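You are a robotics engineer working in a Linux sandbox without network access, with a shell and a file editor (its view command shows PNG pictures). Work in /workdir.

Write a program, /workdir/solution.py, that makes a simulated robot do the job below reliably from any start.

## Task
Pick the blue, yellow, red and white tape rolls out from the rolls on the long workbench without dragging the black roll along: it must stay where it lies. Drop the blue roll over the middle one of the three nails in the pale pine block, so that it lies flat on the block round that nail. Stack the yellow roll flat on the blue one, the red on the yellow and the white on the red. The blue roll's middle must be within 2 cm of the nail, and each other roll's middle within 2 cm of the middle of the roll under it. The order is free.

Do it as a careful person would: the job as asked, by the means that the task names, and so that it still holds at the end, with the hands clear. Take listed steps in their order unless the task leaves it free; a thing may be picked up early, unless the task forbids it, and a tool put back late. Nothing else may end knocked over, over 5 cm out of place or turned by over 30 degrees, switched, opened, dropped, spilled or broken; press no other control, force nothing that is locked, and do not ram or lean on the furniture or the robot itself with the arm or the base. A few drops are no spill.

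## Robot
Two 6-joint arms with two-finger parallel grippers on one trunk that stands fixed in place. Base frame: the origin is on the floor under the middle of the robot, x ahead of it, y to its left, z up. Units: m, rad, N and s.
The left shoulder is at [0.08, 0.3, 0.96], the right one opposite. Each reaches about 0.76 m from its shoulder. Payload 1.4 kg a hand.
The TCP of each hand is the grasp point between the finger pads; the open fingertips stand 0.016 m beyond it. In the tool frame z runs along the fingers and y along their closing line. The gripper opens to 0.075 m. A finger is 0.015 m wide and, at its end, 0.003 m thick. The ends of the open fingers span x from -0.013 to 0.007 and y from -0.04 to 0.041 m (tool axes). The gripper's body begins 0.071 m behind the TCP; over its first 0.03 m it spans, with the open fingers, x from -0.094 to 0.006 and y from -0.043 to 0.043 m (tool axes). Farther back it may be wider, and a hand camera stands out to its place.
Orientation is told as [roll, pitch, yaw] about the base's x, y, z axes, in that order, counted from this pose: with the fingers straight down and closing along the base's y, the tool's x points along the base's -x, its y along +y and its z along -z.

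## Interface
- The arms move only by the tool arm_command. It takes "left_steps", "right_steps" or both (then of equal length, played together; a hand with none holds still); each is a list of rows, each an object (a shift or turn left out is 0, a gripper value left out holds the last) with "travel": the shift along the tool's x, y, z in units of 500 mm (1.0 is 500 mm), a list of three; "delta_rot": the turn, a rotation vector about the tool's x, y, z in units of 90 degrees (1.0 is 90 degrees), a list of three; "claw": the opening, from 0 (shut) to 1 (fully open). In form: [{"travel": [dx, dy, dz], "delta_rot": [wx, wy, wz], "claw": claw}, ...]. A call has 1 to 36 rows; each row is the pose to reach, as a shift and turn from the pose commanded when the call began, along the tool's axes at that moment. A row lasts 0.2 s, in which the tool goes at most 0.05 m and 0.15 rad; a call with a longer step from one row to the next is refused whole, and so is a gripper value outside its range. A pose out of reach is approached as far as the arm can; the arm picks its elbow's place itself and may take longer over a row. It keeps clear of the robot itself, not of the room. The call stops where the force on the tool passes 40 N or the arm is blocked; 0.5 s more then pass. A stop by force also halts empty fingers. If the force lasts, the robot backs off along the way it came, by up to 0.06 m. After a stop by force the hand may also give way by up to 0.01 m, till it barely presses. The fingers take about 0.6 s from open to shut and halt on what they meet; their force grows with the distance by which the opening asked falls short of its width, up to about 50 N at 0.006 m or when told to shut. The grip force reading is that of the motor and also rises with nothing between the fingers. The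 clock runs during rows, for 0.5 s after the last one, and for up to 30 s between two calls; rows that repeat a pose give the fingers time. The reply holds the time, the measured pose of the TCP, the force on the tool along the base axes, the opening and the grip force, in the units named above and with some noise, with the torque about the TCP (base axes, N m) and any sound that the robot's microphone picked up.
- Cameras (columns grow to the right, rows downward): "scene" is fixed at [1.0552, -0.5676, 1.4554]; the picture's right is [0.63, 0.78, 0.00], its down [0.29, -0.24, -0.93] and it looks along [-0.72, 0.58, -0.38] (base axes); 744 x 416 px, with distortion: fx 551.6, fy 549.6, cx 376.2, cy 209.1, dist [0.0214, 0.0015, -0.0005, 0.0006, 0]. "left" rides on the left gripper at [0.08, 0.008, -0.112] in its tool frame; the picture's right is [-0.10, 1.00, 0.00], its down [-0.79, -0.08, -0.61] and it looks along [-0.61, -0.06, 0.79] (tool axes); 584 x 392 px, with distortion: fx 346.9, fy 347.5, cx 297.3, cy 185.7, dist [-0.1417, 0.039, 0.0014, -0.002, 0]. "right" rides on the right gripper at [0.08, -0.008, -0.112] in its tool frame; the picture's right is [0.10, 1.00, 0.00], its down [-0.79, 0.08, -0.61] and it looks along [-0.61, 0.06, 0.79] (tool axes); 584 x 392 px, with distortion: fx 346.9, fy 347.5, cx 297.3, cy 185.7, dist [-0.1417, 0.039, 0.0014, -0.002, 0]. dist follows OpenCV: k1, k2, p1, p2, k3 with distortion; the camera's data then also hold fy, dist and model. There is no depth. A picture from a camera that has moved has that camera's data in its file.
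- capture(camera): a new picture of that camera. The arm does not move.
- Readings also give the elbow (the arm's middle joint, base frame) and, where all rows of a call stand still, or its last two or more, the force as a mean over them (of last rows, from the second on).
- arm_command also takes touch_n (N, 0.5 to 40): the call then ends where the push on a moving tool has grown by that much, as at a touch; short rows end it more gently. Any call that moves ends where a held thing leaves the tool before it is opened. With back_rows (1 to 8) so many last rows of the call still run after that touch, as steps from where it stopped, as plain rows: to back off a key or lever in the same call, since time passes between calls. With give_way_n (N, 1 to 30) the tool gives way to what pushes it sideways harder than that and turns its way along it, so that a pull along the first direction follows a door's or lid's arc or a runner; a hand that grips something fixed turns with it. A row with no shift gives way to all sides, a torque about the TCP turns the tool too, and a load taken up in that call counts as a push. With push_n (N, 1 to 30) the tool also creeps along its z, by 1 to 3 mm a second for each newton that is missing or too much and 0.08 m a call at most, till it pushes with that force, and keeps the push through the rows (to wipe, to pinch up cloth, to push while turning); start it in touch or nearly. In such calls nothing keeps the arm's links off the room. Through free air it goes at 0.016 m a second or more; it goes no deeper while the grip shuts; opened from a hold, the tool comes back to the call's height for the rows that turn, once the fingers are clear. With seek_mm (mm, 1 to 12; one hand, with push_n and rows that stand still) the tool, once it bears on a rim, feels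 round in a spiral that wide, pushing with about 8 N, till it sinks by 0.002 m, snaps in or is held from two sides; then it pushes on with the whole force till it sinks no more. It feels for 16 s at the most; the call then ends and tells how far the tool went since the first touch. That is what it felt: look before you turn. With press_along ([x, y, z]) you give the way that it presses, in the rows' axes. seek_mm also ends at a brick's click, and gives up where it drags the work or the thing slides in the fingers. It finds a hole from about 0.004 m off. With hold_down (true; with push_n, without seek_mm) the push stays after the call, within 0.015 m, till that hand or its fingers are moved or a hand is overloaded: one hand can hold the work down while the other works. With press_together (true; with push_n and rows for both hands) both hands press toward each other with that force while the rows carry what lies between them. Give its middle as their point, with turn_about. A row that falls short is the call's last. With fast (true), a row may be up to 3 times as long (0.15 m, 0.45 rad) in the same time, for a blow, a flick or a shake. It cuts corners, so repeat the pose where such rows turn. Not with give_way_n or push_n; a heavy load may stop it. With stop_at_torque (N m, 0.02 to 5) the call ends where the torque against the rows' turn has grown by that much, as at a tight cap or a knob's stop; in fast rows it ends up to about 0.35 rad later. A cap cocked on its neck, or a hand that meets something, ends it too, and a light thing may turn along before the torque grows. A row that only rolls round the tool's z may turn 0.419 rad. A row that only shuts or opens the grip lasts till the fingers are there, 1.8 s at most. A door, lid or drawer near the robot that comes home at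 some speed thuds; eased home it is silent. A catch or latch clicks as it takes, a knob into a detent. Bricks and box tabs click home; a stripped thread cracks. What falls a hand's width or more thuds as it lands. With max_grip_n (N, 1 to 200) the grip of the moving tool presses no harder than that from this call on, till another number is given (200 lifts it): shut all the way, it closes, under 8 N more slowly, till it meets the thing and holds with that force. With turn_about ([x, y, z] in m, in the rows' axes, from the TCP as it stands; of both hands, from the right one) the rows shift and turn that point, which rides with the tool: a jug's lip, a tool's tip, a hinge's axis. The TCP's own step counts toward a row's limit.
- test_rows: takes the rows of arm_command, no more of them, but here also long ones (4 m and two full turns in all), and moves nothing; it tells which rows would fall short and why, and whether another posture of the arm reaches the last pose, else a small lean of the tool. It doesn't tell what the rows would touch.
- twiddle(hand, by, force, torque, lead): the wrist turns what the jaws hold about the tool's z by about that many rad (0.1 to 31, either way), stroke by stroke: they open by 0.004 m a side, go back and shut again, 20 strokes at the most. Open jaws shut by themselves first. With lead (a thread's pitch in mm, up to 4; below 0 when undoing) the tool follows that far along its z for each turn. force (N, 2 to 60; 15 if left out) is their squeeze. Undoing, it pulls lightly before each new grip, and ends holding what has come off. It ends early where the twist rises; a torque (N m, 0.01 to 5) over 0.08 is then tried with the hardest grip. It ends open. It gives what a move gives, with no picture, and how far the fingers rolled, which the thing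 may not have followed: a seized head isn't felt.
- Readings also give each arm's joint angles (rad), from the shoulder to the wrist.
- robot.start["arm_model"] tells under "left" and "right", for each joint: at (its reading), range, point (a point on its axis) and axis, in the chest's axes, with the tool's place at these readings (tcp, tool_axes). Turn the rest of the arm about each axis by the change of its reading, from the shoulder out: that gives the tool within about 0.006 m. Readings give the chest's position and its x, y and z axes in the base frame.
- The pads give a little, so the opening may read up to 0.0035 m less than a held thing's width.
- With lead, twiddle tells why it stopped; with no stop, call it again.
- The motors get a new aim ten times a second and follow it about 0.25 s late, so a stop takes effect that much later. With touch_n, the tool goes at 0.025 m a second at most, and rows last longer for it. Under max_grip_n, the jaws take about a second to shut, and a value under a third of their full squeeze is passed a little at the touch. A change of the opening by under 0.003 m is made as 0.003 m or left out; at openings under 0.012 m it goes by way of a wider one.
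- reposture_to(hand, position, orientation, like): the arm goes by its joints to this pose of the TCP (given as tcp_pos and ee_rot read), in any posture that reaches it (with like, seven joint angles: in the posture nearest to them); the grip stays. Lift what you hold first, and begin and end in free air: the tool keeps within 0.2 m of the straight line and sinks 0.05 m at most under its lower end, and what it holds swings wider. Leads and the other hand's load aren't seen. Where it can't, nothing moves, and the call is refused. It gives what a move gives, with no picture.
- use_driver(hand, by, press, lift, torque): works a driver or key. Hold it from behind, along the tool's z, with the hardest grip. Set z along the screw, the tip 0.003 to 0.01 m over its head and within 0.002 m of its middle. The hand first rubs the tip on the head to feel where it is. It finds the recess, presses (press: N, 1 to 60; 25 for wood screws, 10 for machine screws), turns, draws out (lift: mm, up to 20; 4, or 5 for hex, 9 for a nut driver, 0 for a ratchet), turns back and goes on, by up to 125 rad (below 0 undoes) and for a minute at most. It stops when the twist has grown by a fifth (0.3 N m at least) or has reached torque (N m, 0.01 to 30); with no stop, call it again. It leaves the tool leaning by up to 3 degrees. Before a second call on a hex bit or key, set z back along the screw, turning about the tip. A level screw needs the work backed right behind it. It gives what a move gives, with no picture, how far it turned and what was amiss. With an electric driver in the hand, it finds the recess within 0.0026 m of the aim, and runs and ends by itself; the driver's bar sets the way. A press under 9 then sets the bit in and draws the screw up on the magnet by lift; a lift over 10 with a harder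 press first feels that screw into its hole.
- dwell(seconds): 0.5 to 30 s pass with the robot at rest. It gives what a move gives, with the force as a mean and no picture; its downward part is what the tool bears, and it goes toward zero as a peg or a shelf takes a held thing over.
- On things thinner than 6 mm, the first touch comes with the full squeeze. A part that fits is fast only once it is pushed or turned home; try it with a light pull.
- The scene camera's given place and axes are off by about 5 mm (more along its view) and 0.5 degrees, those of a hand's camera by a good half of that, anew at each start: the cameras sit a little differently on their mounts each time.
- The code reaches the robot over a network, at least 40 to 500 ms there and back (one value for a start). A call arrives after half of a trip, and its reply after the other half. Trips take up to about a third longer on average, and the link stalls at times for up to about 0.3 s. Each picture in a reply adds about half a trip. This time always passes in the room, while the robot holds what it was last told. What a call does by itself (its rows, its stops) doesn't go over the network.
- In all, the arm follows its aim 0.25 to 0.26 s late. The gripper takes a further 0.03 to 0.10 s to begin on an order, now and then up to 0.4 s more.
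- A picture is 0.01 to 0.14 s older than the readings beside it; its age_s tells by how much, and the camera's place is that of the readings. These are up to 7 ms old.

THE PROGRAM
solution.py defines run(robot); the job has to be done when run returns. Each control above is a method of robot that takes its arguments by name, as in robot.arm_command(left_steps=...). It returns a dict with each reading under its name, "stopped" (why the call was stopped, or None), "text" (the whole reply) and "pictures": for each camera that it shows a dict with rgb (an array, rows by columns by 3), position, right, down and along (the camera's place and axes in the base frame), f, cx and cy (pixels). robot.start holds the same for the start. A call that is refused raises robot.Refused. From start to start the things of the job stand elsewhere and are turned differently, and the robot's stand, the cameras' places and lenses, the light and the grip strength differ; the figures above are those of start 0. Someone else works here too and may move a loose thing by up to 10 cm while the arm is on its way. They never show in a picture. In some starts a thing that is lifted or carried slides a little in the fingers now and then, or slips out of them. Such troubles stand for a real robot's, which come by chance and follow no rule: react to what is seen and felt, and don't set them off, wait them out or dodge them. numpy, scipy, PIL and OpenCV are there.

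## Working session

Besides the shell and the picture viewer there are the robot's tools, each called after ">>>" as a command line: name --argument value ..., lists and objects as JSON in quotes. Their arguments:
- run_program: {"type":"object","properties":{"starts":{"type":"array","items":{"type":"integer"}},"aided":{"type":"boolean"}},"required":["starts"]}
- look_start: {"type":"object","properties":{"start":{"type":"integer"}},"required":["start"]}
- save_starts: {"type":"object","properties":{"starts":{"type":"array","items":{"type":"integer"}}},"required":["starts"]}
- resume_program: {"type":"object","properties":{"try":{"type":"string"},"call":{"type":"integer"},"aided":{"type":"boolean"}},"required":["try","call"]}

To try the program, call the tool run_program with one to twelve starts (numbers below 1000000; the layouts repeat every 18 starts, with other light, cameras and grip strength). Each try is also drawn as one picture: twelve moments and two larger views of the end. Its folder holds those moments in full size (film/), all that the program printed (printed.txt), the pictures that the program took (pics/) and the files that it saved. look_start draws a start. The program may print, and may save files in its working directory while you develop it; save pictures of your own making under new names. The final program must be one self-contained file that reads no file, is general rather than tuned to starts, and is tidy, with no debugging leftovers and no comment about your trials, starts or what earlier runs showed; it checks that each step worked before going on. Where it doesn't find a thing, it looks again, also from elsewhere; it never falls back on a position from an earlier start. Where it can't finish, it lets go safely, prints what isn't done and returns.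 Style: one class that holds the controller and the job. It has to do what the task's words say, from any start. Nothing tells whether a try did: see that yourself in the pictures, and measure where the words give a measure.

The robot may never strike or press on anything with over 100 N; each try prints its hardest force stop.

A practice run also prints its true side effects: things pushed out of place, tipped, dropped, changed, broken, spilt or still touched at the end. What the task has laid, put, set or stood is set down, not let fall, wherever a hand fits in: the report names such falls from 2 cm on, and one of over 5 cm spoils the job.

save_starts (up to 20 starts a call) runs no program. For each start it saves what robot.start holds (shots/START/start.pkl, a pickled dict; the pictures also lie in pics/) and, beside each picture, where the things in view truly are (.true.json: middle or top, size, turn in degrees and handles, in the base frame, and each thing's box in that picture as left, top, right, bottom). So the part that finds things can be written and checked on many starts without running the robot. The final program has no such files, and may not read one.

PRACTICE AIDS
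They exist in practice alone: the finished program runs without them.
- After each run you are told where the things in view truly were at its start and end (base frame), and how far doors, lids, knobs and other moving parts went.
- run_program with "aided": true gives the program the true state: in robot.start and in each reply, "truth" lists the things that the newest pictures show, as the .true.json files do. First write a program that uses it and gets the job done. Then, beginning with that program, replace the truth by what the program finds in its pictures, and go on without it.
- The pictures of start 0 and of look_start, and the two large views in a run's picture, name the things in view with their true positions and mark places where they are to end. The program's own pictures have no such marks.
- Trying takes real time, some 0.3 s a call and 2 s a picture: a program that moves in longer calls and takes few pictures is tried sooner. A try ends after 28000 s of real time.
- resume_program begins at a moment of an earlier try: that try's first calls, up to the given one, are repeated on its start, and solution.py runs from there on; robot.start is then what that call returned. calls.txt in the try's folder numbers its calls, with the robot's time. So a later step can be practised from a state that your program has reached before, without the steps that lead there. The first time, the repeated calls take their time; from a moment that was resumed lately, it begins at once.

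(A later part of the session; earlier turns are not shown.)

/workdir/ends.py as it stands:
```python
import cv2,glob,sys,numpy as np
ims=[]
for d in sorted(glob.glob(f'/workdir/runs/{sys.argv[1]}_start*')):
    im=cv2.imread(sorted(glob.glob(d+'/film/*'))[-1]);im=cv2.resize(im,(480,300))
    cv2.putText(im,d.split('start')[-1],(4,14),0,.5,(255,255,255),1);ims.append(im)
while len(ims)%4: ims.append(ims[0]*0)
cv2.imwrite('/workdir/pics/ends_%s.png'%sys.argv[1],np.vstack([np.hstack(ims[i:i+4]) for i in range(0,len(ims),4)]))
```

>>> run_program --starts '[553386,829705,698648,500703,850786,443897,711250,489022,693401,149231,146838,89528]'

```text
start 553386: the program ran to its end; ended at 298 s after 189 calls; force stops 0; side effects: none; picture: runs/039_start553386/film.png
truly, at the start (base frame, m): tape roll middle [0.56, 0.088, 0.977], turned -180.0 degrees; pine block middle [0.562, -0.111, 0.96], turned 119.0 degrees; tape roll middle [0.555, 0.08, 0.958], turned 180.0 degrees; tape roll middle [0.604, 0.065, 0.939], turned -180.0 degrees; tape roll middle [0.549, 0.055, 0.939], turned -180.0 degrees; tape roll middle [0.57, 0.13, 0.939], turned -180.0 degrees; first started nail middle [0.596, -0.172, 0.995], slid to 0.0 (shut 0.0, open 0.023); second started nail middle [0.562, -0.111, 0.995], slid to 0.0 (shut 0.0, open 0.023); third started nail middle [0.528, -0.05, 0.995], slid to 0.0 (shut 0.0, open 0.023); bench vice spindle handle middle [0.332, 0.695, 0.966], turned to -0.0 degrees (shut 0.0, open 4320.0); hex key middle [0.683, -0.315, 0.706], turned -89.0 degrees; hex key middle [0.683, -0.436, 0.706], turned -92.0 degrees; hex key drawer middle [0.699, -0.41, 0.72], slid to 0.0 (shut 0.0, open 0.296); bench vice moving jaw middle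 [0.47, 0.695, 1.025], slid to -0.0 (shut 0.0, open 0.072)
truly, at the end (base frame, m): tape roll middle [0.561, -0.11, 0.999], turned 167.0 degrees; pine block middle [0.562, -0.111, 0.96], turned 119.0 degrees; tape roll middle [0.563, -0.112, 1.018], turned 169.0 degrees; tape roll middle [0.566, -0.117, 1.037], turned 171.0 degrees; tape roll middle [0.563, -0.121, 1.056], turned -168.0 degrees; first started nail middle [0.596, -0.172, 0.995], slid to 0.0 (shut 0.0, open 0.023); third started nail middle [0.528, -0.05, 0.995], slid to 0.0 (shut 0.0, open 0.023); tape roll middle [0.57, 0.13, 0.939], turned 180.0 degrees; bench vice moving jaw middle [0.47, 0.695, 1.025], slid to -0.0 (shut 0.0, open 0.072); flat file middle [0.737, 0.25, 0.943], turned -89.0 degrees; bench vice spindle handle middle [0.332, 0.695, 0.966], turned to -0.0 degrees (shut 0.0, open 4320.0)
truly, parts that move: first started nail slides from 0 (shut) to 23 (open) mm: 0 at the start, 0 to 0 on the way, 0 at the end; second started nail slides from 0 (shut) to 23 (open) mm: 0 at the start, 0 to 0 on the way, 0 at the end; third started nail slides from 0 (shut) to 23 (open) mm: 0 at the start, 0 to 0 on the way, 0 at the end; bench vice spindle handle turns from 0 (shut) to 4320 (open) degrees: -0 at the start, -0 to -0 on the way, -0 at the end; hex key drawer slides from 0 (shut) to 296 (open) mm: 0 at the start, 0 to 0 on the way, 0 at the end; bench vice moving jaw slides from 0 (shut) to 72 (open) mm: -0 at the start, -0 to -0 on the way, -0 at the end; bench vice swivel body turns from -45 (shut) to 45 (open) degrees: 0 at the start, 0 to 0 on the way, 0 at the end; second slotted screw turns from 0 (shut) to 720 (open) degrees: 0 at the start, 0 to 0 on the way, 0 at the end
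Setback: the white roll isn't where it was
Setback: the white roll isn't where it was
Done: the four rolls are stacked round the middle nail.

start 829705: the program ran to its end; ended at 369 s after 254 calls; force stops 0; side effects: none; picture: runs/039_start829705/film.png
truly, at the start (base frame, m): tape roll middle [0.56, 0.088, 0.977], turned -180.0 degrees; pine block middle [0.566, -0.114, 0.96], turned -126.0 degrees; tape roll middle [0.555, 0.08, 0.958], turned 180.0 degrees; tape roll middle [0.604, 0.065, 0.939], turned -180.0 degrees; tape roll middle [0.549, 0.055, 0.939], turned -180.0 degrees; tape roll middle [0.57, 0.13, 0.939], turned -180.0 degrees; bench vice spindle handle middle [0.332, 0.695, 0.966], turned to -0.0 degrees (shut 0.0, open 4320.0); hex key middle [0.683, -0.315, 0.706], turned -89.0 degrees; hex key middle [0.683, -0.436, 0.706], turned -92.0 degrees; hex key drawer middle [0.699, -0.41, 0.72], slid to 0.0 (shut 0.0, open 0.296); bench vice moving jaw middle [0.47, 0.695, 1.025], slid to -0.0 (shut 0.0, open 0.072)
truly, at the end (base frame, m): tape roll middle [0.565, -0.116, 0.999], turned -166.0 degrees; pine block middle [0.566, -0.114, 0.96], turned -126.0 degrees; tape roll middle [0.565, -0.118, 1.018], turned 164.0 degrees; tape roll middle [0.568, -0.118, 1.037], turned 167.0 degrees; tape roll middle [0.569, -0.117, 1.056], turned 168.0 degrees; third started nail middle [0.525, -0.171, 0.995], slid to 0.0 (shut 0.0, open 0.023); tape roll middle [0.57, 0.13, 0.939], turned 180.0 degrees; first started nail middle [0.607, -0.057, 0.995], slid to 0.0 (shut 0.0, open 0.023); bench vice moving jaw middle [0.47, 0.695, 1.025], slid to -0.0 (shut 0.0, open 0.072); bench vice spindle handle middle [0.332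, 0.695, 0.966], turned to -0.0 degrees (shut 0.0, open 4320.0); flat file middle [0.737, 0.25, 0.943], turned -89.0 degrees
truly, parts that move: bench vice spindle handle turns from 0 (shut) to 4320 (open) degrees: -0 at the start, -0 to -0 on the way, -0 at the end; hex key drawer slides from 0 (shut) to 296 (open) mm: 0 at the start, 0 to 0 on the way, 0 at the end; bench vice moving jaw slides from 0 (shut) to 72 (open) mm: -0 at the start, -0 to -0 on the way, -0 at the end; bench vice swivel body turns from -45 (shut) to 45 (open) degrees: 0 at the start, 0 to 0 on the way, 0 at the end; third started nail slides from 0 (shut) to 23 (open) mm: 0 at the start, 0 to 0 on the way, 0 at the end; first started nail slides from 0 (shut) to 23 (open) mm: 0 at the start, 0 to 0 on the way, 0 at the end; second started nail slides from 0 (shut) to 23 (open) mm: 0 at the start, 0 to 0 on the way, 0 at the end; second slotted screw turns from 0 (shut) to 720 (open) degrees: 0 at the start, 0 to 0 on the way, 0 at the end
Setback: the block has been moved
Setback: the block has been moved
Setback: the block has been moved
Setback: the block has been moved
Setback: the block has been moved
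Setback: the block has been moved
Setback: the block has been moved
Setback: the block has been moved
Setback: the block has been moved
Setback: the block has been moved
Setback: the block has been moved
Setback: the block has been moved
Done: the four rolls are stacked round the middle nail.

start 698648: the program ran to its end; ended at 214 s after 138 calls; force stops 0; side effects: none; picture: runs/039_start698648/film.png
truly, at the start (base frame, m): tape roll middle [0.56, 0.238, 0.977], turned -180.0 degrees; pine block middle [0.554, 0.028, 0.96], turned -33.0 degrees; tape roll middle [0.555, 0.23, 0.958], turned 180.0 degrees; tape roll middle [0.604, 0.215, 0.939], turned -180.0 degrees; tape roll middle [0.549, 0.205, 0.939], turned -180.0 degrees; tape roll middle [0.57, 0.28, 0.939], turned -180.0 degrees; first started nail middle [0.495, 0.066, 0.995], slid to 0.0 (shut 0.0, open 0.023); second started nail middle [0.554, 0.028, 0.995], slid to 0.0 (shut 0.0, open 0.023); hex key middle [0.683, -0.286, 0.706], turned -92.0 degrees; hex key middle [0.683, -0.165, 0.706], turned -89.0 degrees; hex key drawer middle [0.699, -0.26, 0.72], slid to 0.0 (shut 0.0, open 0.296); third started nail middle [0.613, -0.01, 0.995], slid to 0.0 (shut 0.0, open 0.023); flat file middle [0.737, 0.4, 0.943], turned -89.0 degrees
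truly, at the end (base frame, m): tape roll middle [0.558, 0.025, 0.999], turned 158.0 degrees; pine block middle [0.554, 0.028, 0.96], turned -33.0 degrees; tape roll middle [0.557, 0.023, 1.018], turned 118.0 degrees; tape roll middle [0.562, 0.019, 1.037], turned 177.0 degrees; tape roll middle [0.564, 0.016, 1.056], turned 125.0 degrees; tape roll middle [0.57, 0.28, 0.939], turned 180.0 degrees; first started nail middle [0.495, 0.066, 0.995], slid to 0.0 (shut 0.0, open 0.023); third started nail middle [0.613, -0.01, 0.995], slid to 0.0 (shut 0.0, open 0.023); flat file middle [0.737, 0.4, 0.943], turned -89.0 degrees; flat screwdriver middle [0.792, 0.405, 0.943], turned -91.0 degrees
truly, parts that move: first started nail slides from 0 (shut) to 23 (open) mm: 0 at the start, 0 to 0 on the way, 0 at the end; second started nail slides from 0 (shut) to 23 (open) mm: 0 at the start, 0 to 0 on the way, 0 at the end; hex key drawer slides from 0 (shut) to 296 (open) mm: 0 at the start, 0 to 0 on the way, 0 at the end; third started nail slides from 0 (shut) to 23 (open) mm: 0 at the start, 0 to 0 on the way, 0 at the end; second slotted screw turns from 0 (shut) to 720 (open) degrees: 0 at the start, 0 to 0 on the way, 0 at the end
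Done: the four rolls are stacked round the middle nail.

start 500703: the program ran to its end; ended at 227 s after 158 calls; force stops 0; side effects: none; picture: runs/039_start500703/film.png
truly, at the start (base frame, m): tape roll middle [0.56, 0.138, 0.977], turned -180.0 degrees; pine block middle [0.563, -0.063, 0.96], turned -51.0 degrees; tape roll middle [0.555, 0.13, 0.958], turned 180.0 degrees; tape roll middle [0.604, 0.115, 0.939], turned -180.0 degrees; tape roll middle [0.549, 0.105, 0.939], turned -180.0 degrees; tape roll middle [0.57, 0.18, 0.939], turned -180.0 degrees; second started nail middle [0.563, -0.063, 0.995], slid to 0.0 (shut 0.0, open 0.023); third started nail middle [0.607, -0.118, 0.995], slid to 0.0 (shut 0.0, open 0.023); first started nail middle [0.519, -0.008, 0.995], slid to 0.0 (shut 0.0, open 0.023); hex key middle [0.683, -0.265, 0.706], turned -89.0 degrees; hex key middle [0.683, -0.386, 0.706], turned -92.0 degrees; hex key drawer middle [0.699, -0.36, 0.72], slid to 0.0 (shut 0.0, open 0.296); flat file middle [0.737, 0.3, 0.943], turned -89.0 degrees
truly, at the end (base frame, m): tape roll middle [0.563, -0.062, 0.999], turned 171.0 degrees; pine block middle [0.563, -0.063, 0.96], turned -51.0 degrees; tape roll middle [0.564, -0.063, 1.018], turned 173.0 degrees; tape roll middle [0.568, -0.066, 1.037], turned 176.0 degrees; tape roll middle [0.567, -0.066, 1.056], turned -128.0 degrees; tape roll middle [0.57, 0.18, 0.939], turned 180.0 degrees; third started nail middle [0.607, -0.118, 0.995], slid to 0.0 (shut 0.0, open 0.023); first started nail middle [0.519, -0.008, 0.995], slid to 0.0 (shut 0.0, open 0.023); flat file middle [0.737, 0.3, 0.943], turned -89.0 degrees
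truly, parts that move: second started nail slides from 0 (shut) to 23 (open) mm: 0 at the start, 0 to 0 on the way, 0 at the end; third started nail slides from 0 (shut) to 23 (open) mm: 0 at the start, 0 to 0 on the way, 0 at the end; first started nail slides from 0 (shut) to 23 (open) mm: 0 at the start, 0 to 0 on the way, 0 at the end; hex key drawer slides from 0 (shut) to 296 (open) mm: 0 at the start, 0 to 0 on the way, 0 at the end; first slotted screw turns from 0 (shut) to 720 (open) degrees: 0 at the start, 0 to 0 on the way, 0 at the end; second slotted screw turns from 0 (shut) to 720 (open) degrees: 0 at the start, 0 to 0 on the way, 0 at the end
Done: the four rolls are stacked round the middle nail.

start 850786: the program ran to its end; ended at 180 s after 137 calls; force stops 0; side effects: none; picture: runs/039_start850786/film.png
truly, at the start (base frame, m): tape roll middle [0.61, 0.038, 0.977], turned -180.0 degrees; pine block middle [0.612, -0.161, 0.96], turned -123.0 degrees; tape roll middle [0.605, 0.03, 0.958], turned 180.0 degrees; tape roll middle [0.654, 0.015, 0.939], turned -180.0 degrees; tape roll middle [0.599, 0.005, 0.939], turned -180.0 degrees; third started nail middle [0.573, -0.219, 0.995], slid to 0.0 (shut 0.0, open 0.023); second started nail middle [0.612, -0.161, 0.995], slid to 0.0 (shut 0.0, open 0.023); tape roll middle [0.62, 0.08, 0.939], turned -180.0 degrees; first started nail middle [0.651, -0.103, 0.995], slid to 0.0 (shut 0.0, open 0.023); bench vice spindle handle middle [0.382, 0.645, 0.966], turned to -0.0 degrees (shut 0.0, open 4320.0); hex key middle [0.733, -0.365, 0.706], turned -89.0 degrees; bench vice moving jaw middle [0.52, 0.645, 1.025], slid to -0.0 (shut 0.0, open 0.072); hex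 key drawer middle [0.749, -0.46, 0.72], slid to 0.0 (shut 0.0, open 0.296); bench vice swivel body middle [0.616, 0.645, 1.017], turned to 0.0 degrees (shut -45.0, open 45.0); flat file middle [0.787, 0.2, 0.943], turned -89.0 degrees
truly, at the end (base frame, m): tape roll middle [0.613, -0.163, 0.999], turned 164.0 degrees; pine block middle [0.612, -0.161, 0.96], turned -123.0 degrees; tape roll middle [0.612, -0.164, 1.018], turned 163.0 degrees; tape roll middle [0.612, -0.166, 1.037], turned 169.0 degrees; tape roll middle [0.613, -0.167, 1.056], turned 164.0 degrees; third started nail middle [0.573, -0.219, 0.995], slid to 0.0 (shut 0.0, open 0.023); first started nail middle [0.651, -0.103, 0.995], slid to 0.0 (shut 0.0, open 0.023); bench vice spindle handle middle [0.382, 0.645, 0.966], turned to -0.0 degrees (shut 0.0, open 4320.0); tape roll middle [0.62, 0.08, 0.939], turned 180.0 degrees; bench vice moving jaw middle [0.52, 0.645, 1.025], slid to -0.0 (shut 0.0, open 0.072); bench vice swivel body middle [0.616, 0.645, 1.017], turned to 0.0 degrees (shut -45.0, open 45.0)
truly, parts that move: third started nail slides from 0 (shut) to 23 (open) mm: 0 at the start, 0 to 0 on the way, 0 at the end; second started nail slides from 0 (shut) to 23 (open) mm: 0 at the start, 0 to 0 on the way, 0 at the end; first started nail slides from 0 (shut) to 23 (open) mm: 0 at the start, 0 to 0 on the way, 0 at the end; bench vice spindle handle turns from 0 (shut) to 4320 (open) degrees: -0 at the start, -0 to -0 on the way, -0 at the end; bench vice moving jaw slides from 0 (shut) to 72 (open) mm: -0 at the start, -0 to -0 on the way, -0 at the end; hex key drawer slides from 0 (shut) to 296 (open) mm: 0 at the start, 0 to 0 on the way, 0 at the end; bench vice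 swivel body turns from -45 (shut) to 45 (open) degrees: 0 at the start, 0 to 0 on the way, 0 at the end; second slotted screw turns from 0 (shut) to 720 (open) degrees: 0 at the start, 0 to 0 on the way, 0 at the end
Done: the four rolls are stacked round the middle nail.

start 443897: the program ran to its end; ended at 191 s after 126 calls; force stops 0; side effects: none; picture: runs/039_start443897/film.png
truly, at the start (base frame, m): tape roll middle [0.56, 0.088, 0.977], turned -180.0 degrees; pine block middle [0.555, -0.111, 0.96], turned -15.0 degrees; tape roll middle [0.555, 0.08, 0.958], turned 180.0 degrees; tape roll middle [0.604, 0.065, 0.939], turned -180.0 degrees; tape roll middle [0.549, 0.055, 0.939], turned -180.0 degrees; first started nail middle [0.487, -0.093, 0.995], slid to 0.0 (shut 0.0, open 0.023); tape roll middle [0.57, 0.13, 0.939], turned -180.0 degrees; second started nail middle [0.555, -0.111, 0.995], slid to 0.0 (shut 0.0, open 0.023); third started nail middle [0.623, -0.129, 0.995], slid to 0.0 (shut 0.0, open 0.023); bench vice spindle handle middle [0.332, 0.695, 0.966], turned to -0.0 degrees (shut 0.0, open 4320.0); hex key middle [0.683, -0.315, 0.706], turned -89.0 degrees; hex key middle [0.683, -0.436, 0.706], turned -92.0 degrees; hex key drawer middle [0.699, -0.41, 0.72], slid to 0.0 (shut 0.0, open 0.296); bench vice moving jaw middle [0.47, 0.695, 1.025], slid to -0.0 (shut 0.0, open 0.072)
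truly, at the end (base frame, m): tape roll middle [0.554, -0.113, 0.999], turned 167.0 degrees; pine block middle [0.555, -0.111, 0.96], turned -15.0 degrees; tape roll middle [0.553, -0.115, 1.018], turned 172.0 degrees; tape roll middle [0.555, -0.116, 1.037], turned 167.0 degrees; tape roll middle [0.555, -0.117, 1.056], turned 169.0 degrees; first started nail middle [0.487, -0.093, 0.995], slid to 0.0 (shut 0.0, open 0.023); tape roll middle [0.57, 0.13, 0.939], turned 180.0 degrees; third started nail middle [0.623, -0.129, 0.995], slid to 0.0 (shut 0.0, open 0.023); bench vice moving jaw middle [0.47, 0.695, 1.025], slid to -0.0 (shut 0.0, open 0.072); bench vice spindle handle middle [0.332, 0.695, 0.966], turned to -0.0 degrees (shut 0.0, open 4320.0); flat file middle [0.737, 0.25, 0.943], turned -89.0 degrees; bench vice swivel body middle [0.566, 0.695, 1.017], turned to 0.0 degrees (shut -45.0, open 45.0)
truly, parts that move: first started nail slides from 0 (shut) to 23 (open) mm: 0 at the start, 0 to 0 on the way, 0 at the end; second started nail slides from 0 (shut) to 23 (open) mm: 0 at the start, 0 to 0 on the way, 0 at the end; third started nail slides from 0 (shut) to 23 (open) mm: 0 at the start, 0 to 0 on the way, 0 at the end; bench vice spindle handle turns from 0 (shut) to 4320 (open) degrees: -0 at the start, -0 to -0 on the way, -0 at the end; hex key drawer slides from 0 (shut) to 296 (open) mm: 0 at the start, 0 to 0 on the way, 0 at the end; bench vice moving jaw slides from 0 (shut) to 72 (open) mm: -0 at the start, -0 to -0 on the way, -0 at the end; bench vice swivel body turns from -45 (shut) to 45 (open) degrees: 0 at the start, 0 to 0 on the way, 0 at the end; second slotted screw turns from 0 (shut) to 720 (open) degrees: 0 at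 the start, 0 to 0 on the way, 0 at the end
Done: the four rolls are stacked round the middle nail.

start 711250: the program ran to its end; ended at 171 s after 137 calls; force stops 0; side effects: none; picture: runs/039_start711250/film.png
truly, at the start (base frame, m): tape roll middle [0.61, 0.038, 0.977], turned -180.0 degrees; pine block middle [0.612, -0.161, 0.96], turned -123.0 degrees; tape roll middle [0.605, 0.03, 0.958], turned 180.0 degrees; tape roll middle [0.654, 0.015, 0.939], turned -180.0 degrees; tape roll middle [0.599, 0.005, 0.939], turned -180.0 degrees; tape roll middle [0.62, 0.08, 0.939], turned -180.0 degrees; bench vice spindle handle middle [0.382, 0.645, 0.966], turned to -0.0 degrees (shut 0.0, open 4320.0); bench vice moving jaw middle [0.52, 0.645, 1.025], slid to -0.0 (shut 0.0, open 0.072); hex key drawer middle [0.749, -0.46, 0.72], slid to 0.0 (shut 0.0, open 0.296); bench vice swivel body middle [0.616, 0.645, 1.017], turned to 0.0 degrees (shut -45.0, open 45.0); flat file middle [0.787, 0.2, 0.943], turned -89.0 degrees
truly, at the end (base frame, m): tape roll middle [0.612, -0.162, 0.999], turned 164.0 degrees; pine block middle [0.612, -0.161, 0.96], turned -123.0 degrees; tape roll middle [0.612, -0.165, 1.018], turned 165.0 degrees; tape roll middle [0.613, -0.163, 1.037], turned 163.0 degrees; tape roll middle [0.612, -0.165, 1.056], turned 164.0 degrees; third started nail middle [0.573, -0.219, 0.995], slid to 0.0 (shut 0.0, open 0.023); first started nail middle [0.651, -0.103, 0.995], slid to 0.0 (shut 0.0, open 0.023); tape roll middle [0.62, 0.08, 0.939], turned 180.0 degrees; bench vice spindle handle middle [0.382, 0.645, 0.966], turned to -0.0 degrees (shut 0.0, open 4320.0); bench vice moving jaw middle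 [0.52, 0.645, 1.025], slid to -0.0 (shut 0.0, open 0.072); bench vice swivel body middle [0.616, 0.645, 1.017], turned to 0.0 degrees (shut -45.0, open 45.0)
truly, parts that move: bench vice spindle handle turns from 0 (shut) to 4320 (open) degrees: -0 at the start, -0 to -0 on the way, -0 at the end; bench vice moving jaw slides from 0 (shut) to 72 (open) mm: -0 at the start, -0 to -0 on the way, -0 at the end; hex key drawer slides from 0 (shut) to 296 (open) mm: 0 at the start, 0 to 0 on the way, 0 at the end; bench vice swivel body turns from -45 (shut) to 45 (open) degrees: 0 at the start, 0 to 0 on the way, 0 at the end; third started nail slides from 0 (shut) to 23 (open) mm: 0 at the start, 0 to 0 on the way, 0 at the end; first started nail slides from 0 (shut) to 23 (open) mm: 0 at the start, 0 to 0 on the way, 0 at the end; second started nail slides from 0 (shut) to 23 (open) mm: 0 at the start, 0 to 0 on the way, 0 at the end; second slotted screw turns from 0 (shut) to 720 (open) degrees: 0 at the start, 0 to 0 on the way, 0 at the end
Done: the four rolls are stacked round the middle nail.

start 489022: the program ran to its end; ended at 177 s after 147 calls; force stops 0; side effects: none; picture: runs/039_start489022/film.png
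truly, at the start (base frame, m): tape roll middle [0.61, 0.038, 0.977], turned -180.0 degrees; pine block middle [0.612, -0.161, 0.96], turned -123.0 degrees; tape roll middle [0.605, 0.03, 0.958], turned 180.0 degrees; tape roll middle [0.654, 0.015, 0.939], turned -180.0 degrees; tape roll middle [0.599, 0.005, 0.939], turned -180.0 degrees; third started nail middle [0.573, -0.219, 0.995], slid to 0.0 (shut 0.0, open 0.023); second started nail middle [0.612, -0.161, 0.995], slid to 0.0 (shut 0.0, open 0.023); tape roll middle [0.62, 0.08, 0.939], turned -180.0 degrees; first started nail middle [0.651, -0.103, 0.995], slid to 0.0 (shut 0.0, open 0.023); hex key drawer middle [0.749, -0.46, 0.72], slid to 0.0 (shut 0.0, open 0.296); flat file middle [0.787, 0.2, 0.943], turned -89.0 degrees
truly, at the end (base frame, m): tape roll middle [0.612, -0.162, 0.999], turned 163.0 degrees; pine block middle [0.612, -0.161, 0.96], turned -123.0 degrees; tape roll middle [0.614, -0.165, 1.018], turned 158.0 degrees; tape roll middle [0.619, -0.165, 1.037], turned 164.0 degrees; tape roll middle [0.619, -0.165, 1.056], turned 164.0 degrees; third started nail middle [0.573, -0.219, 0.995], slid to 0.0 (shut 0.0, open 0.023); first started nail middle [0.651, -0.103, 0.995], slid to 0.0 (shut 0.0, open 0.023); tape roll middle [0.62, 0.08, 0.939], turned 180.0 degrees
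truly, parts that move: third started nail slides from 0 (shut) to 23 (open) mm: 0 at the start, 0 to 0 on the way, 0 at the end; second started nail slides from 0 (shut) to 23 (open) mm: 0 at the start, 0 to 0 on the way, 0 at the end; first started nail slides from 0 (shut) to 23 (open) mm: 0 at the start, 0 to 0 on the way, 0 at the end; hex key drawer slides from 0 (shut) to 296 (open) mm: 0 at the start, 0 to 0 on the way, 0 at the end; bench vice swivel body turns from -45 (shut) to 45 (open) degrees: 0 at the start, 0 to 0 on the way, 0 at the end; second slotted screw turns from 0 (shut) to 720 (open) degrees: 0 at the start, 0 to 0 on the way, 0 at the end; bench vice moving jaw slides from 0 (shut) to 72 (open) mm: -0 at the start, -0 to -0 on the way, -0 at the end
Done: the four rolls are stacked round the middle nail.

start 693401: the program ran to its end; ended at 245 s after 173 calls; force stops 0; side effects: none; picture: runs/039_start693401/film.png
truly, at the start (base frame, m): tape roll middle [0.61, 0.088, 0.977], turned -180.0 degrees; pine block middle [0.617, -0.111, 0.96], turned -83.0 degrees; tape roll middle [0.605, 0.08, 0.958], turned 180.0 degrees; tape roll middle [0.654, 0.065, 0.939], turned -180.0 degrees; tape roll middle [0.599, 0.055, 0.939], turned -180.0 degrees; tape roll middle [0.62, 0.13, 0.939], turned -180.0 degrees; first started nail middle [0.609, -0.042, 0.995], slid to 0.0 (shut 0.0, open 0.023); hex key drawer middle [0.749, -0.41, 0.72], slid to 0.0 (shut 0.0, open 0.296); flat file middle [0.787, 0.25, 0.943], turned -89.0 degrees; bench vice moving jaw middle [0.52, 0.695, 1.025], slid to -0.0 (shut 0.0, open 0.072); drill bit drawer middle [0.749, -0.41, 0.627], slid to 0.0 (shut 0.0, open 0.296)
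truly, at the end (base frame, m): tape roll middle [0.617, -0.113, 0.999], turned 166.0 degrees; pine block middle [0.617, -0.111, 0.96], turned -83.0 degrees; tape roll middle [0.617, -0.114, 1.018], turned -175.0 degrees; tape roll middle [0.62, -0.114, 1.037], turned 174.0 degrees; tape roll middle [0.62, -0.114, 1.056], turned -128.0 degrees; tape roll middle [0.62, 0.13, 0.939], turned -180.0 degrees; first started nail middle [0.609, -0.042, 0.995], slid to 0.0 (shut 0.0, open 0.023); bench vice moving jaw middle [0.52, 0.695, 1.025], slid to -0.0 (shut 0.0, open 0.072)
truly, parts that move: first started nail slides from 0 (shut) to 23 (open) mm: 0 at the start, 0 to 0 on the way, 0 at the end; hex key drawer slides from 0 (shut) to 296 (open) mm: 0 at the start, 0 to 0 on the way, 0 at the end; bench vice moving jaw slides from 0 (shut) to 72 (open) mm: -0 at the start, -0 to -0 on the way, -0 at the end; drill bit drawer slides from 0 (shut) to 296 (open) mm: 0 at the start, 0 to 0 on the way, 0 at the end; second started nail slides from 0 (shut) to 23 (open) mm: 0 at the start, 0 to 0 on the way, 0 at the end; third started nail slides from 0 (shut) to 23 (open) mm: 0 at the start, 0 to 0 on the way, 0 at the end; second slotted screw turns from 0 (shut) to 720 (open) degrees: 0 at the start, 0 to 0 on the way, 0 at the end; first slotted screw turns from 0 (shut) to 720 (open) degrees: 0 at the start, 0 to 0 on the way, 0 at the end
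Setback: the blue one has moved
Done: the four rolls are stacked round the middle nail.

start 149231: the program ran to its end; ended at 278 s after 198 calls; force stops 0; side effects: none; picture: runs/039_start149231/film.png
truly, at the start (base frame, m): tape roll middle [0.56, 0.188, 0.977], turned -180.0 degrees; pine block middle [0.559, -0.011, 0.96], turned -75.0 degrees; tape roll middle [0.555, 0.18, 0.958], turned 180.0 degrees; tape roll middle [0.604, 0.165, 0.939], turned -180.0 degrees; tape roll middle [0.549, 0.155, 0.939], turned -180.0 degrees; tape roll middle [0.57, 0.23, 0.939], turned -180.0 degrees; first started nail middle [0.541, 0.057, 0.995], slid to 0.0 (shut 0.0, open 0.023); third started nail middle [0.577, -0.079, 0.995], slid to 0.0 (shut 0.0, open 0.023); second started nail middle [0.559, -0.011, 0.995], slid to 0.0 (shut 0.0, open 0.023); hex key middle [0.683, -0.215, 0.706], turned -89.0 degrees; hex key drawer middle [0.699, -0.31, 0.72], slid to 0.0 (shut 0.0, open 0.296); flat file middle [0.737, 0.35, 0.943], turned -89.0 degrees
truly, at the end (base frame, m): tape roll middle [0.562, -0.013, 0.999], turned 162.0 degrees; pine block middle [0.559, -0.011, 0.96], turned -75.0 degrees; tape roll middle [0.564, -0.015, 1.018], turned -154.0 degrees; tape roll middle [0.567, -0.018, 1.037], turned 175.0 degrees; tape roll middle [0.567, -0.021, 1.056], turned -149.0 degrees; tape roll middle [0.57, 0.23, 0.939], turned -180.0 degrees; first started nail middle [0.541, 0.057, 0.995], slid to 0.0 (shut 0.0, open 0.023); third started nail middle [0.577, -0.079, 0.995], slid to 0.0 (shut 0.0, open 0.023); flat file middle [0.737, 0.35, 0.943], turned -89.0 degrees; flat screwdriver middle [0.792, 0.355, 0.943], turned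 -91.0 degrees
truly, parts that move: first started nail slides from 0 (shut) to 23 (open) mm: 0 at the start, 0 to 0 on the way, 0 at the end; third started nail slides from 0 (shut) to 23 (open) mm: 0 at the start, 0 to 0 on the way, 0 at the end; second started nail slides from 0 (shut) to 23 (open) mm: 0 at the start, 0 to 0 on the way, 0 at the end; hex key drawer slides from 0 (shut) to 296 (open) mm: 0 at the start, 0 to 0 on the way, 0 at the end; first slotted screw turns from 0 (shut) to 720 (open) degrees: 0 at the start, 0 to 0 on the way, 0 at the end; second slotted screw turns from 0 (shut) to 720 (open) degrees: 0 at the start, 0 to 0 on the way, 0 at the end
Done: the four rolls are stacked round the middle nail.

start 146838: the program ran to its end; ended at 237 s after 161 calls; force stops 0; side effects: none; picture: runs/039_start146838/film.png
truly, at the start (base frame, m): tape roll middle [0.56, 0.088, 0.977], turned -180.0 degrees; pine block middle [0.562, -0.111, 0.96], turned 119.0 degrees; tape roll middle [0.555, 0.08, 0.958], turned 180.0 degrees; tape roll middle [0.604, 0.065, 0.939], turned -180.0 degrees; tape roll middle [0.549, 0.055, 0.939], turned -180.0 degrees; tape roll middle [0.57, 0.13, 0.939], turned -180.0 degrees; first started nail middle [0.596, -0.172, 0.995], slid to 0.0 (shut 0.0, open 0.023); second started nail middle [0.562, -0.111, 0.995], slid to 0.0 (shut 0.0, open 0.023); third started nail middle [0.528, -0.05, 0.995], slid to 0.0 (shut 0.0, open 0.023); bench vice spindle handle middle [0.332, 0.695, 0.966], turned to -0.0 degrees (shut 0.0, open 4320.0); hex key middle [0.683, -0.315, 0.706], turned -89.0 degrees; hex key middle [0.683, -0.436, 0.706], turned -92.0 degrees; hex key drawer middle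 [0.699, -0.41, 0.72], slid to 0.0 (shut 0.0, open 0.296); bench vice moving jaw middle [0.47, 0.695, 1.025], slid to -0.0 (shut 0.0, open 0.072)
truly, at the end (base frame, m): tape roll middle [0.562, -0.113, 0.999], turned 168.0 degrees; pine block middle [0.562, -0.111, 0.96], turned 119.0 degrees; tape roll middle [0.563, -0.113, 1.018], turned 169.0 degrees; tape roll middle [0.565, -0.117, 1.037], turned 171.0 degrees; tape roll middle [0.566, -0.117, 1.056], turned -131.0 degrees; first started nail middle [0.596, -0.172, 0.995], slid to 0.0 (shut 0.0, open 0.023); tape roll middle [0.57, 0.13, 0.939], turned 180.0 degrees; third started nail middle [0.528, -0.05, 0.995], slid to 0.0 (shut 0.0, open 0.023); flat file middle [0.737, 0.25, 0.943], turned -89.0 degrees; bench vice moving jaw middle [0.47, 0.695, 1.025], slid to -0.0 (shut 0.0, open 0.072); bench vice spindle handle middle [0.332, 0.695, 0.966], turned to -0.0 degrees (shut 0.0, open 4320.0)
truly, parts that move: first started nail slides from 0 (shut) to 23 (open) mm: 0 at the start, 0 to 0 on the way, 0 at the end; second started nail slides from 0 (shut) to 23 (open) mm: 0 at the start, 0 to 0 on the way, 0 at the end; third started nail slides from 0 (shut) to 23 (open) mm: 0 at the start, 0 to 0 on the way, 0 at the end; bench vice spindle handle turns from 0 (shut) to 4320 (open) degrees: -0 at the start, -0 to -0 on the way, -0 at the end; hex key drawer slides from 0 (shut) to 296 (open) mm: 0 at the start, 0 to 0 on the way, 0 at the end; bench vice moving jaw slides from 0 (shut) to 72 (open) mm: -0 at the start, -0 to -0 on the way, -0 at the end; bench vice swivel body turns from -45 (shut) to 45 (open) degrees: 0 at the start, 0 to 0 on the way, 0 at the end; second slotted screw turns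 from 0 (shut) to 720 (open) degrees: 0 at the start, 0 to 0 on the way, 0 at the end
Done: the four rolls are stacked round the middle nail.

start 89528: the program ran to its end; ended at 180 s after 144 calls; force stops 0; side effects: none; picture: runs/039_start89528/film.png
truly, at the start (base frame, m): tape roll middle [0.56, 0.238, 0.977], turned -180.0 degrees; pine block middle [0.554, 0.028, 0.96], turned -33.0 degrees; tape roll middle [0.555, 0.23, 0.958], turned 180.0 degrees; tape roll middle [0.604, 0.215, 0.939], turned -180.0 degrees; tape roll middle [0.549, 0.205, 0.939], turned -180.0 degrees; tape roll middle [0.57, 0.28, 0.939], turned -180.0 degrees; first started nail middle [0.495, 0.066, 0.995], slid to 0.0 (shut 0.0, open 0.023); second started nail middle [0.554, 0.028, 0.995], slid to 0.0 (shut 0.0, open 0.023); hex key middle [0.683, -0.286, 0.706], turned -92.0 degrees; hex key middle [0.683, -0.165, 0.706], turned -89.0 degrees; hex key drawer middle [0.699, -0.26, 0.72], slid to 0.0 (shut 0.0, open 0.296); third started nail middle [0.613, -0.01, 0.995], slid to 0.0 (shut 0.0, open 0.023); flat file middle [0.737, 0.4, 0.943], turned -89.0 degrees
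truly, at the end (base frame, m): tape roll middle [0.56, 0.026, 0.999], turned 159.0 degrees; pine block middle [0.554, 0.028, 0.96], turned -32.0 degrees; tape roll middle [0.563, 0.024, 1.018], turned 117.0 degrees; tape roll middle [0.563, 0.023, 1.037], turned -157.0 degrees; tape roll middle [0.565, 0.02, 1.056], turned 119.0 degrees; tape roll middle [0.57, 0.28, 0.939], turned 180.0 degrees; first started nail middle [0.495, 0.066, 0.995], slid to 0.0 (shut 0.0, open 0.023); third started nail middle [0.613, -0.01, 0.995], slid to 0.0 (shut 0.0, open 0.023); flat file middle [0.737, 0.4, 0.943], turned -89.0 degrees
truly, parts that move: first started nail slides from 0 (shut) to 23 (open) mm: 0 at the start, 0 to 0 on the way, 0 at the end; second started nail slides from 0 (shut) to 23 (open) mm: 0 at the start, 0 to 0 on the way, 0 at the end; hex key drawer slides from 0 (shut) to 296 (open) mm: 0 at the start, 0 to 0 on the way, 0 at the end; third started nail slides from 0 (shut) to 23 (open) mm: 0 at the start, 0 to 0 on the way, 0 at the end; second slotted screw turns from 0 (shut) to 720 (open) degrees: 0 at the start, 0 to 0 on the way, 0 at the end; first slotted screw turns from 0 (shut) to 720 (open) degrees: 0 at the start, 0 to 0 on the way, 0 at the end
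Done: the four rolls are stacked round the middle nail.
```

```bash
cd /workdir && python3 ends.py 038 && python3 ends.py 039 && md5sum solution.py runs/038*/solution.py runs/039*/solution.py | cut -c1-32 | sort | uniq -c
```

```text
     25 dd53055cb9427f7c7bfc7bb787e0fcb5
```

View /workdir/pics/ends_038.png

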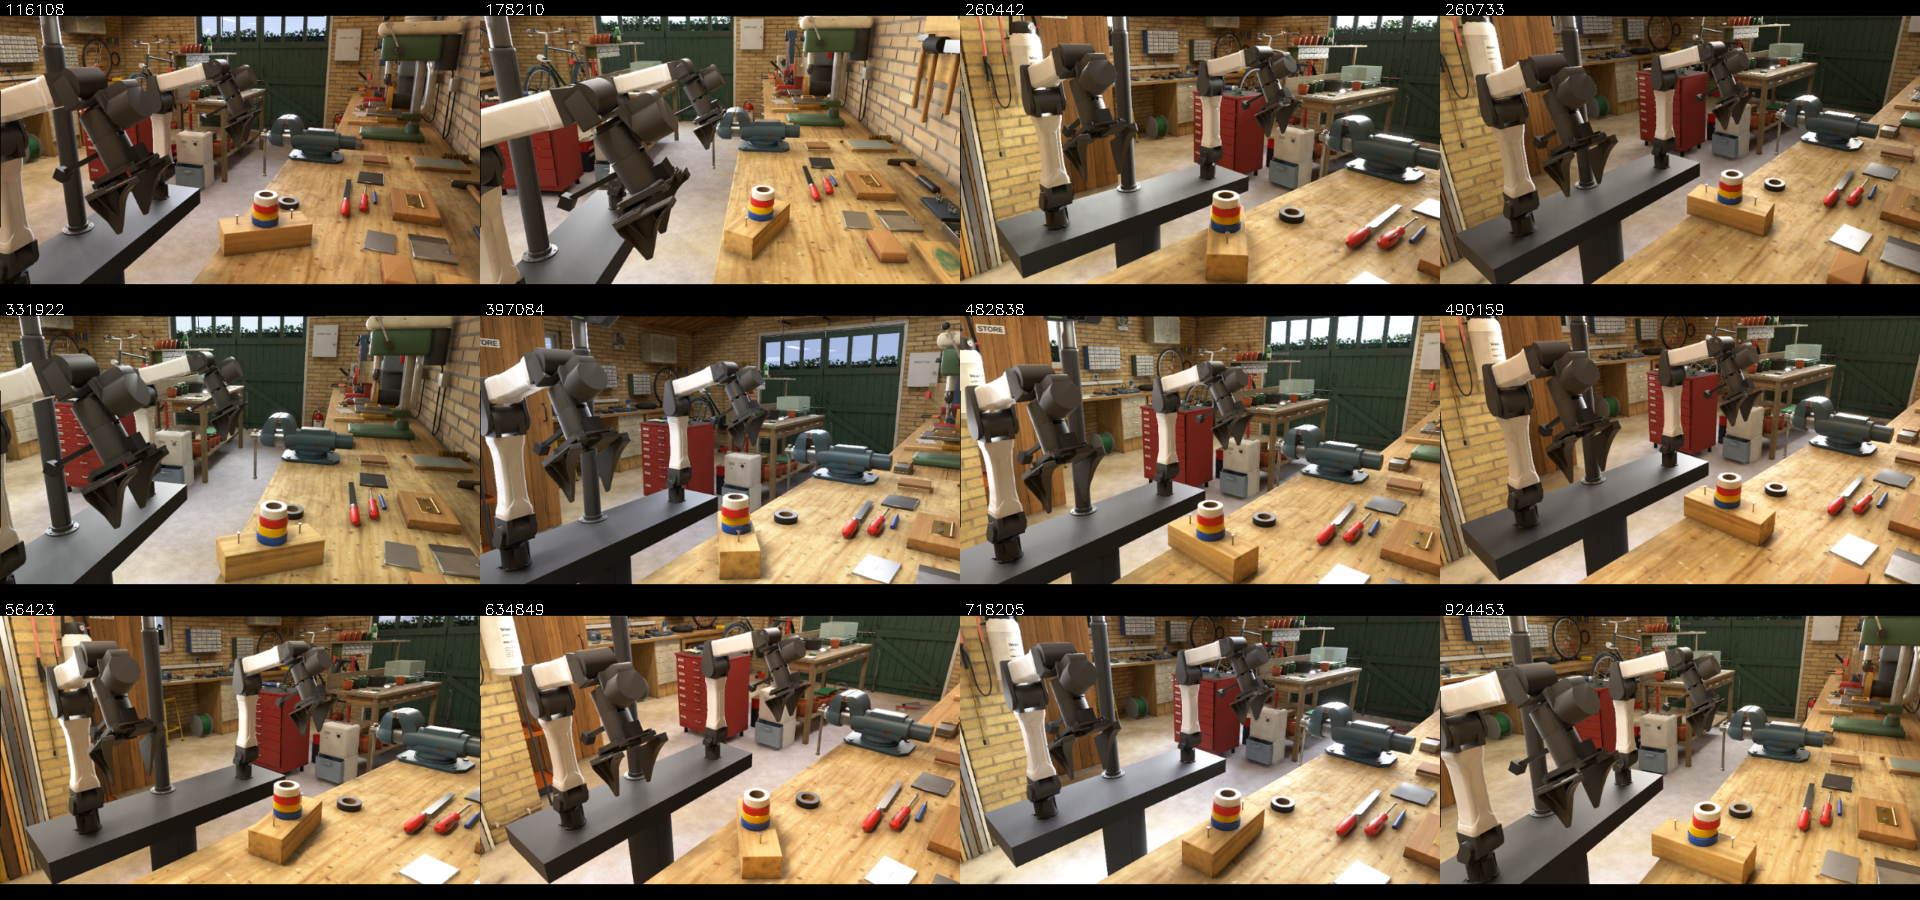

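View /workdir/pics/ends_039.png

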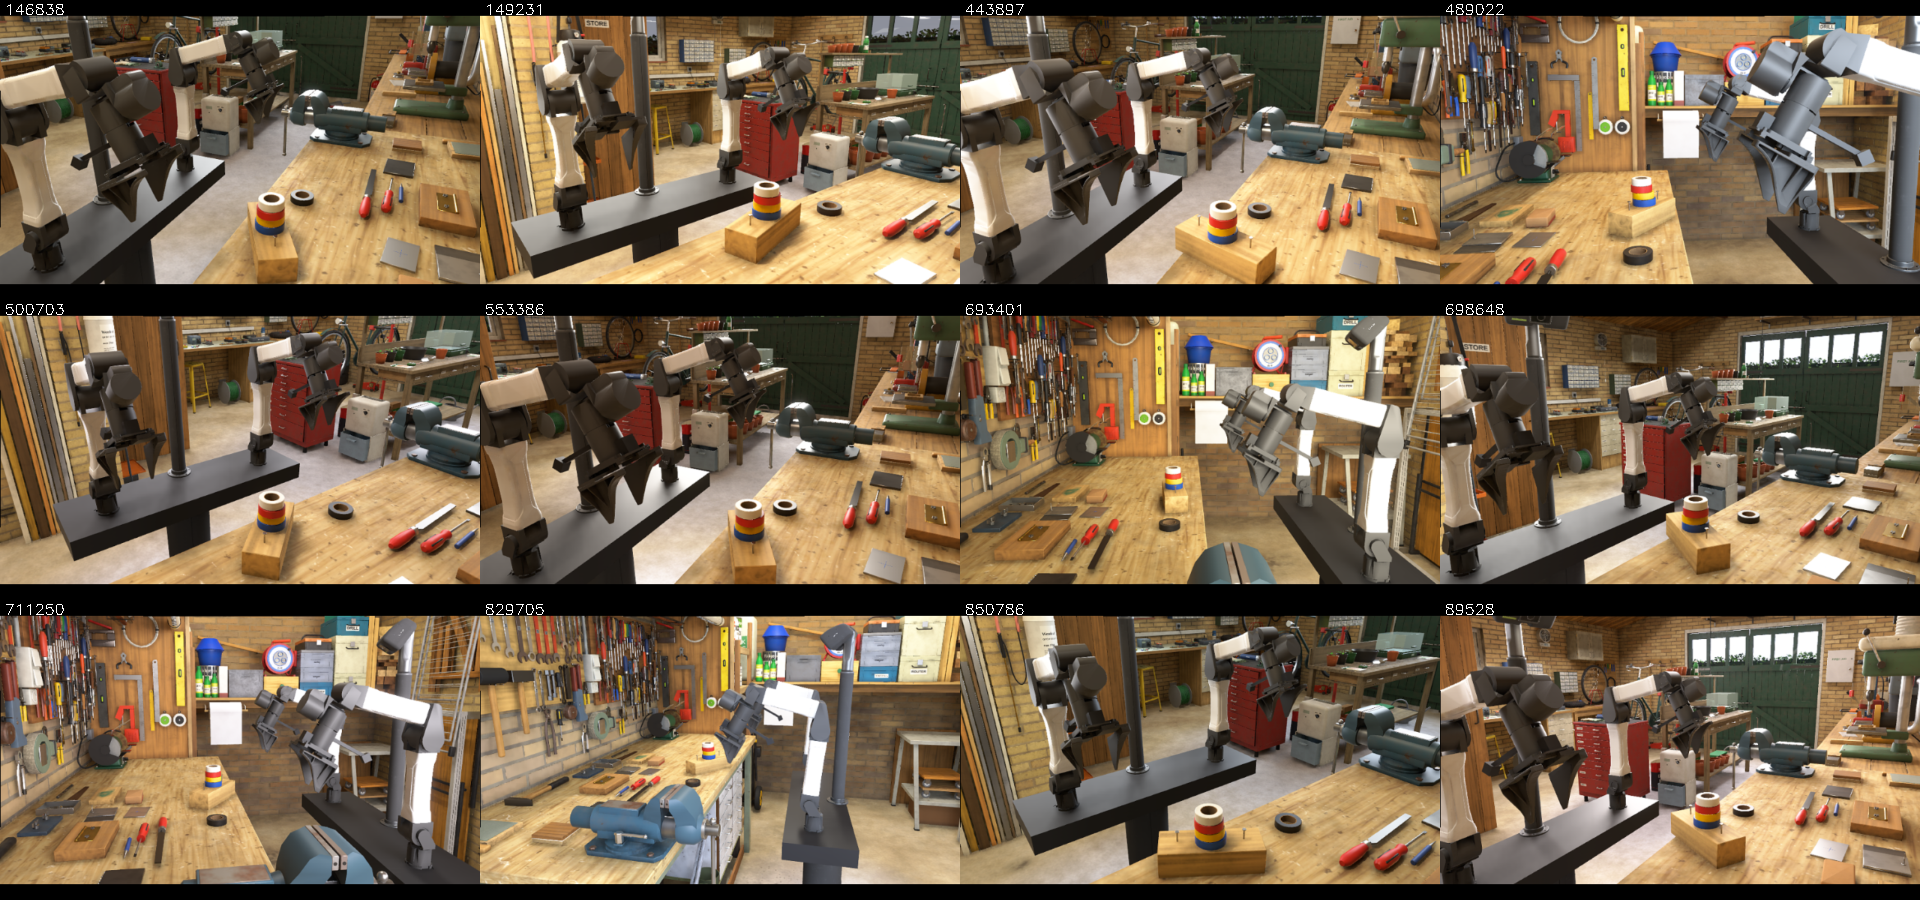

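```bash
cd /workdir; md5sum solution.py; grep -n "def " src/c_sight.py | tr -s ' ' | tr '\n' ';'; echo; awk '/def distrust_block/,/def look_at_zzz/' src/c_sight.py | head -70; ls runs/039_start829705/pics | grep scene.png | tr '\n' ' '
```

```text
dd53055cb9427f7c7bfc7bb787e0fcb5  solution.py
5: def __init__(self, robot):;25: def read_pose(self, hand):;31: def thing(self, name):;34: def things(self, *without):;38: def loosen(self, name, sigmas):;43: def drift(self, name, sigmas):;46: def put(self, name, pose, tilt=0.004):;56: def keep_above_bench(self, name):;65: def aim_view(self, view, camera):;69: def middle_jacobian(self, view, camera, name):;74: def fit(self, view, camera, name, middle):;102: def take_view(self, camera):;124: def visible_share(self, view, name):;132: def telling(self, view, name, wide):;144: def align(self, view, camera, names):;162: def spot(self, view, camera, name, scope):;201: def observe(self, view, camera, name, seek):;216: def go_back(to):;249: def holds(self, name):;252: def tool_in(self, view, hand):;256: def follow_held(self, view):;262: def observe_held(self, view):;278: def look(self, camera, seek=()):;299: def distrust_block(self):;304: def scene_hints(self, names):;316: def check_block(self):;334: def measure_edge(self):;341: def note(self, *words): # dev;344: def looked(self, camera): # dev;
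    def distrust_block(self):
        """Takes it that the block may have been moved, with the rolls on it."""
        self.doubted |= {"block", *filter(self.in_place, ORDER)}
        self.unproven |= {"block"} & self.known

    def scene_hints(self, names):
        """Rough places of things from the fixed camera, which is too far off to rely on for the rolls."""
        view = self.take_view("scene")
        self.view = view  # dev
        self.sighted = {}  # dev
        if "block" in names and self.observe(view, "scene", "block", True):
            self.drift("block", [0.003, 0.003, 0, 0.01])
        self.seen = set()  # dev
        self.looked("scene")  # dev
        found = [pair for name in RADIUS if name in names for pair in self.spot(view, "scene", name, "anywhere")[:1]]
        return [pose[:3] for pose, score in sorted(found, key=lambda f: -f[1]) if score > 0.33]

    def check_block(self):
        """Makes sure with the fixed camera that the bare block lies where it did, and keeps that camera true to it."""
        if self.in_place(ORDER[0]):
            return
        view, block = self.take_view("scene"), self.thing("block")
        here, here_score = polish_block(view, block)
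        there, score = search_block(view, block, [0.11, 0.11, 0, np.pi / 2])
        self.sighted = {"block": [["h", here_score, 0, here, 0], ["t", score, 0, there, 0]]}  # dev
        self.note("scene %.2f %.2f" % (here_score, score), np.round((here - block) * 1000), np.round((there - block) * 1000))  # dev
        apart = np.linalg.norm(np.r_[there[:2] - block[:2], 0.1 * np.sin(there[3] - block[3])])
        if score > max(here_score + 0.25, 0.8) and apart > 0.012:
            self.put("block", there)
            self.loosen("block", [0.004, 0.004, 0.0005, 0.03])
            self.doubted.add("block")
            raise Setback("the block has been moved")
        if here_score > 0.7:
            self.state[SLOT["scene"]][3:] += 0.7 * (block - here)[:3]

    def measure_edge(self):
        line, score = search_bench_edge(self.view)
        self.note("edge", line, round(score, 2))  # dev
        if score > 0.6:
            self.edge_lines.append(line)
            self.edge = np.median(self.edge_lines, 0)
  # dev
    def note(self, *words):  # dev
        pass  # dev
  # dev
    def looked(self, camera):  # dev
        pass  # dev
000_scene.png 003_scene.png 017_scene.png 027_scene.png 037_scene.png 044_scene.png 050_scene.png 067_scene.png 072_scene.png 076_scene.png 091_scene.png 101_scene.png 110_scene.png 117_scene.png 126_scene.png 133_scene.png 147_scene.png 151_scene.png 166_scene.png 181_scene.png 
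```

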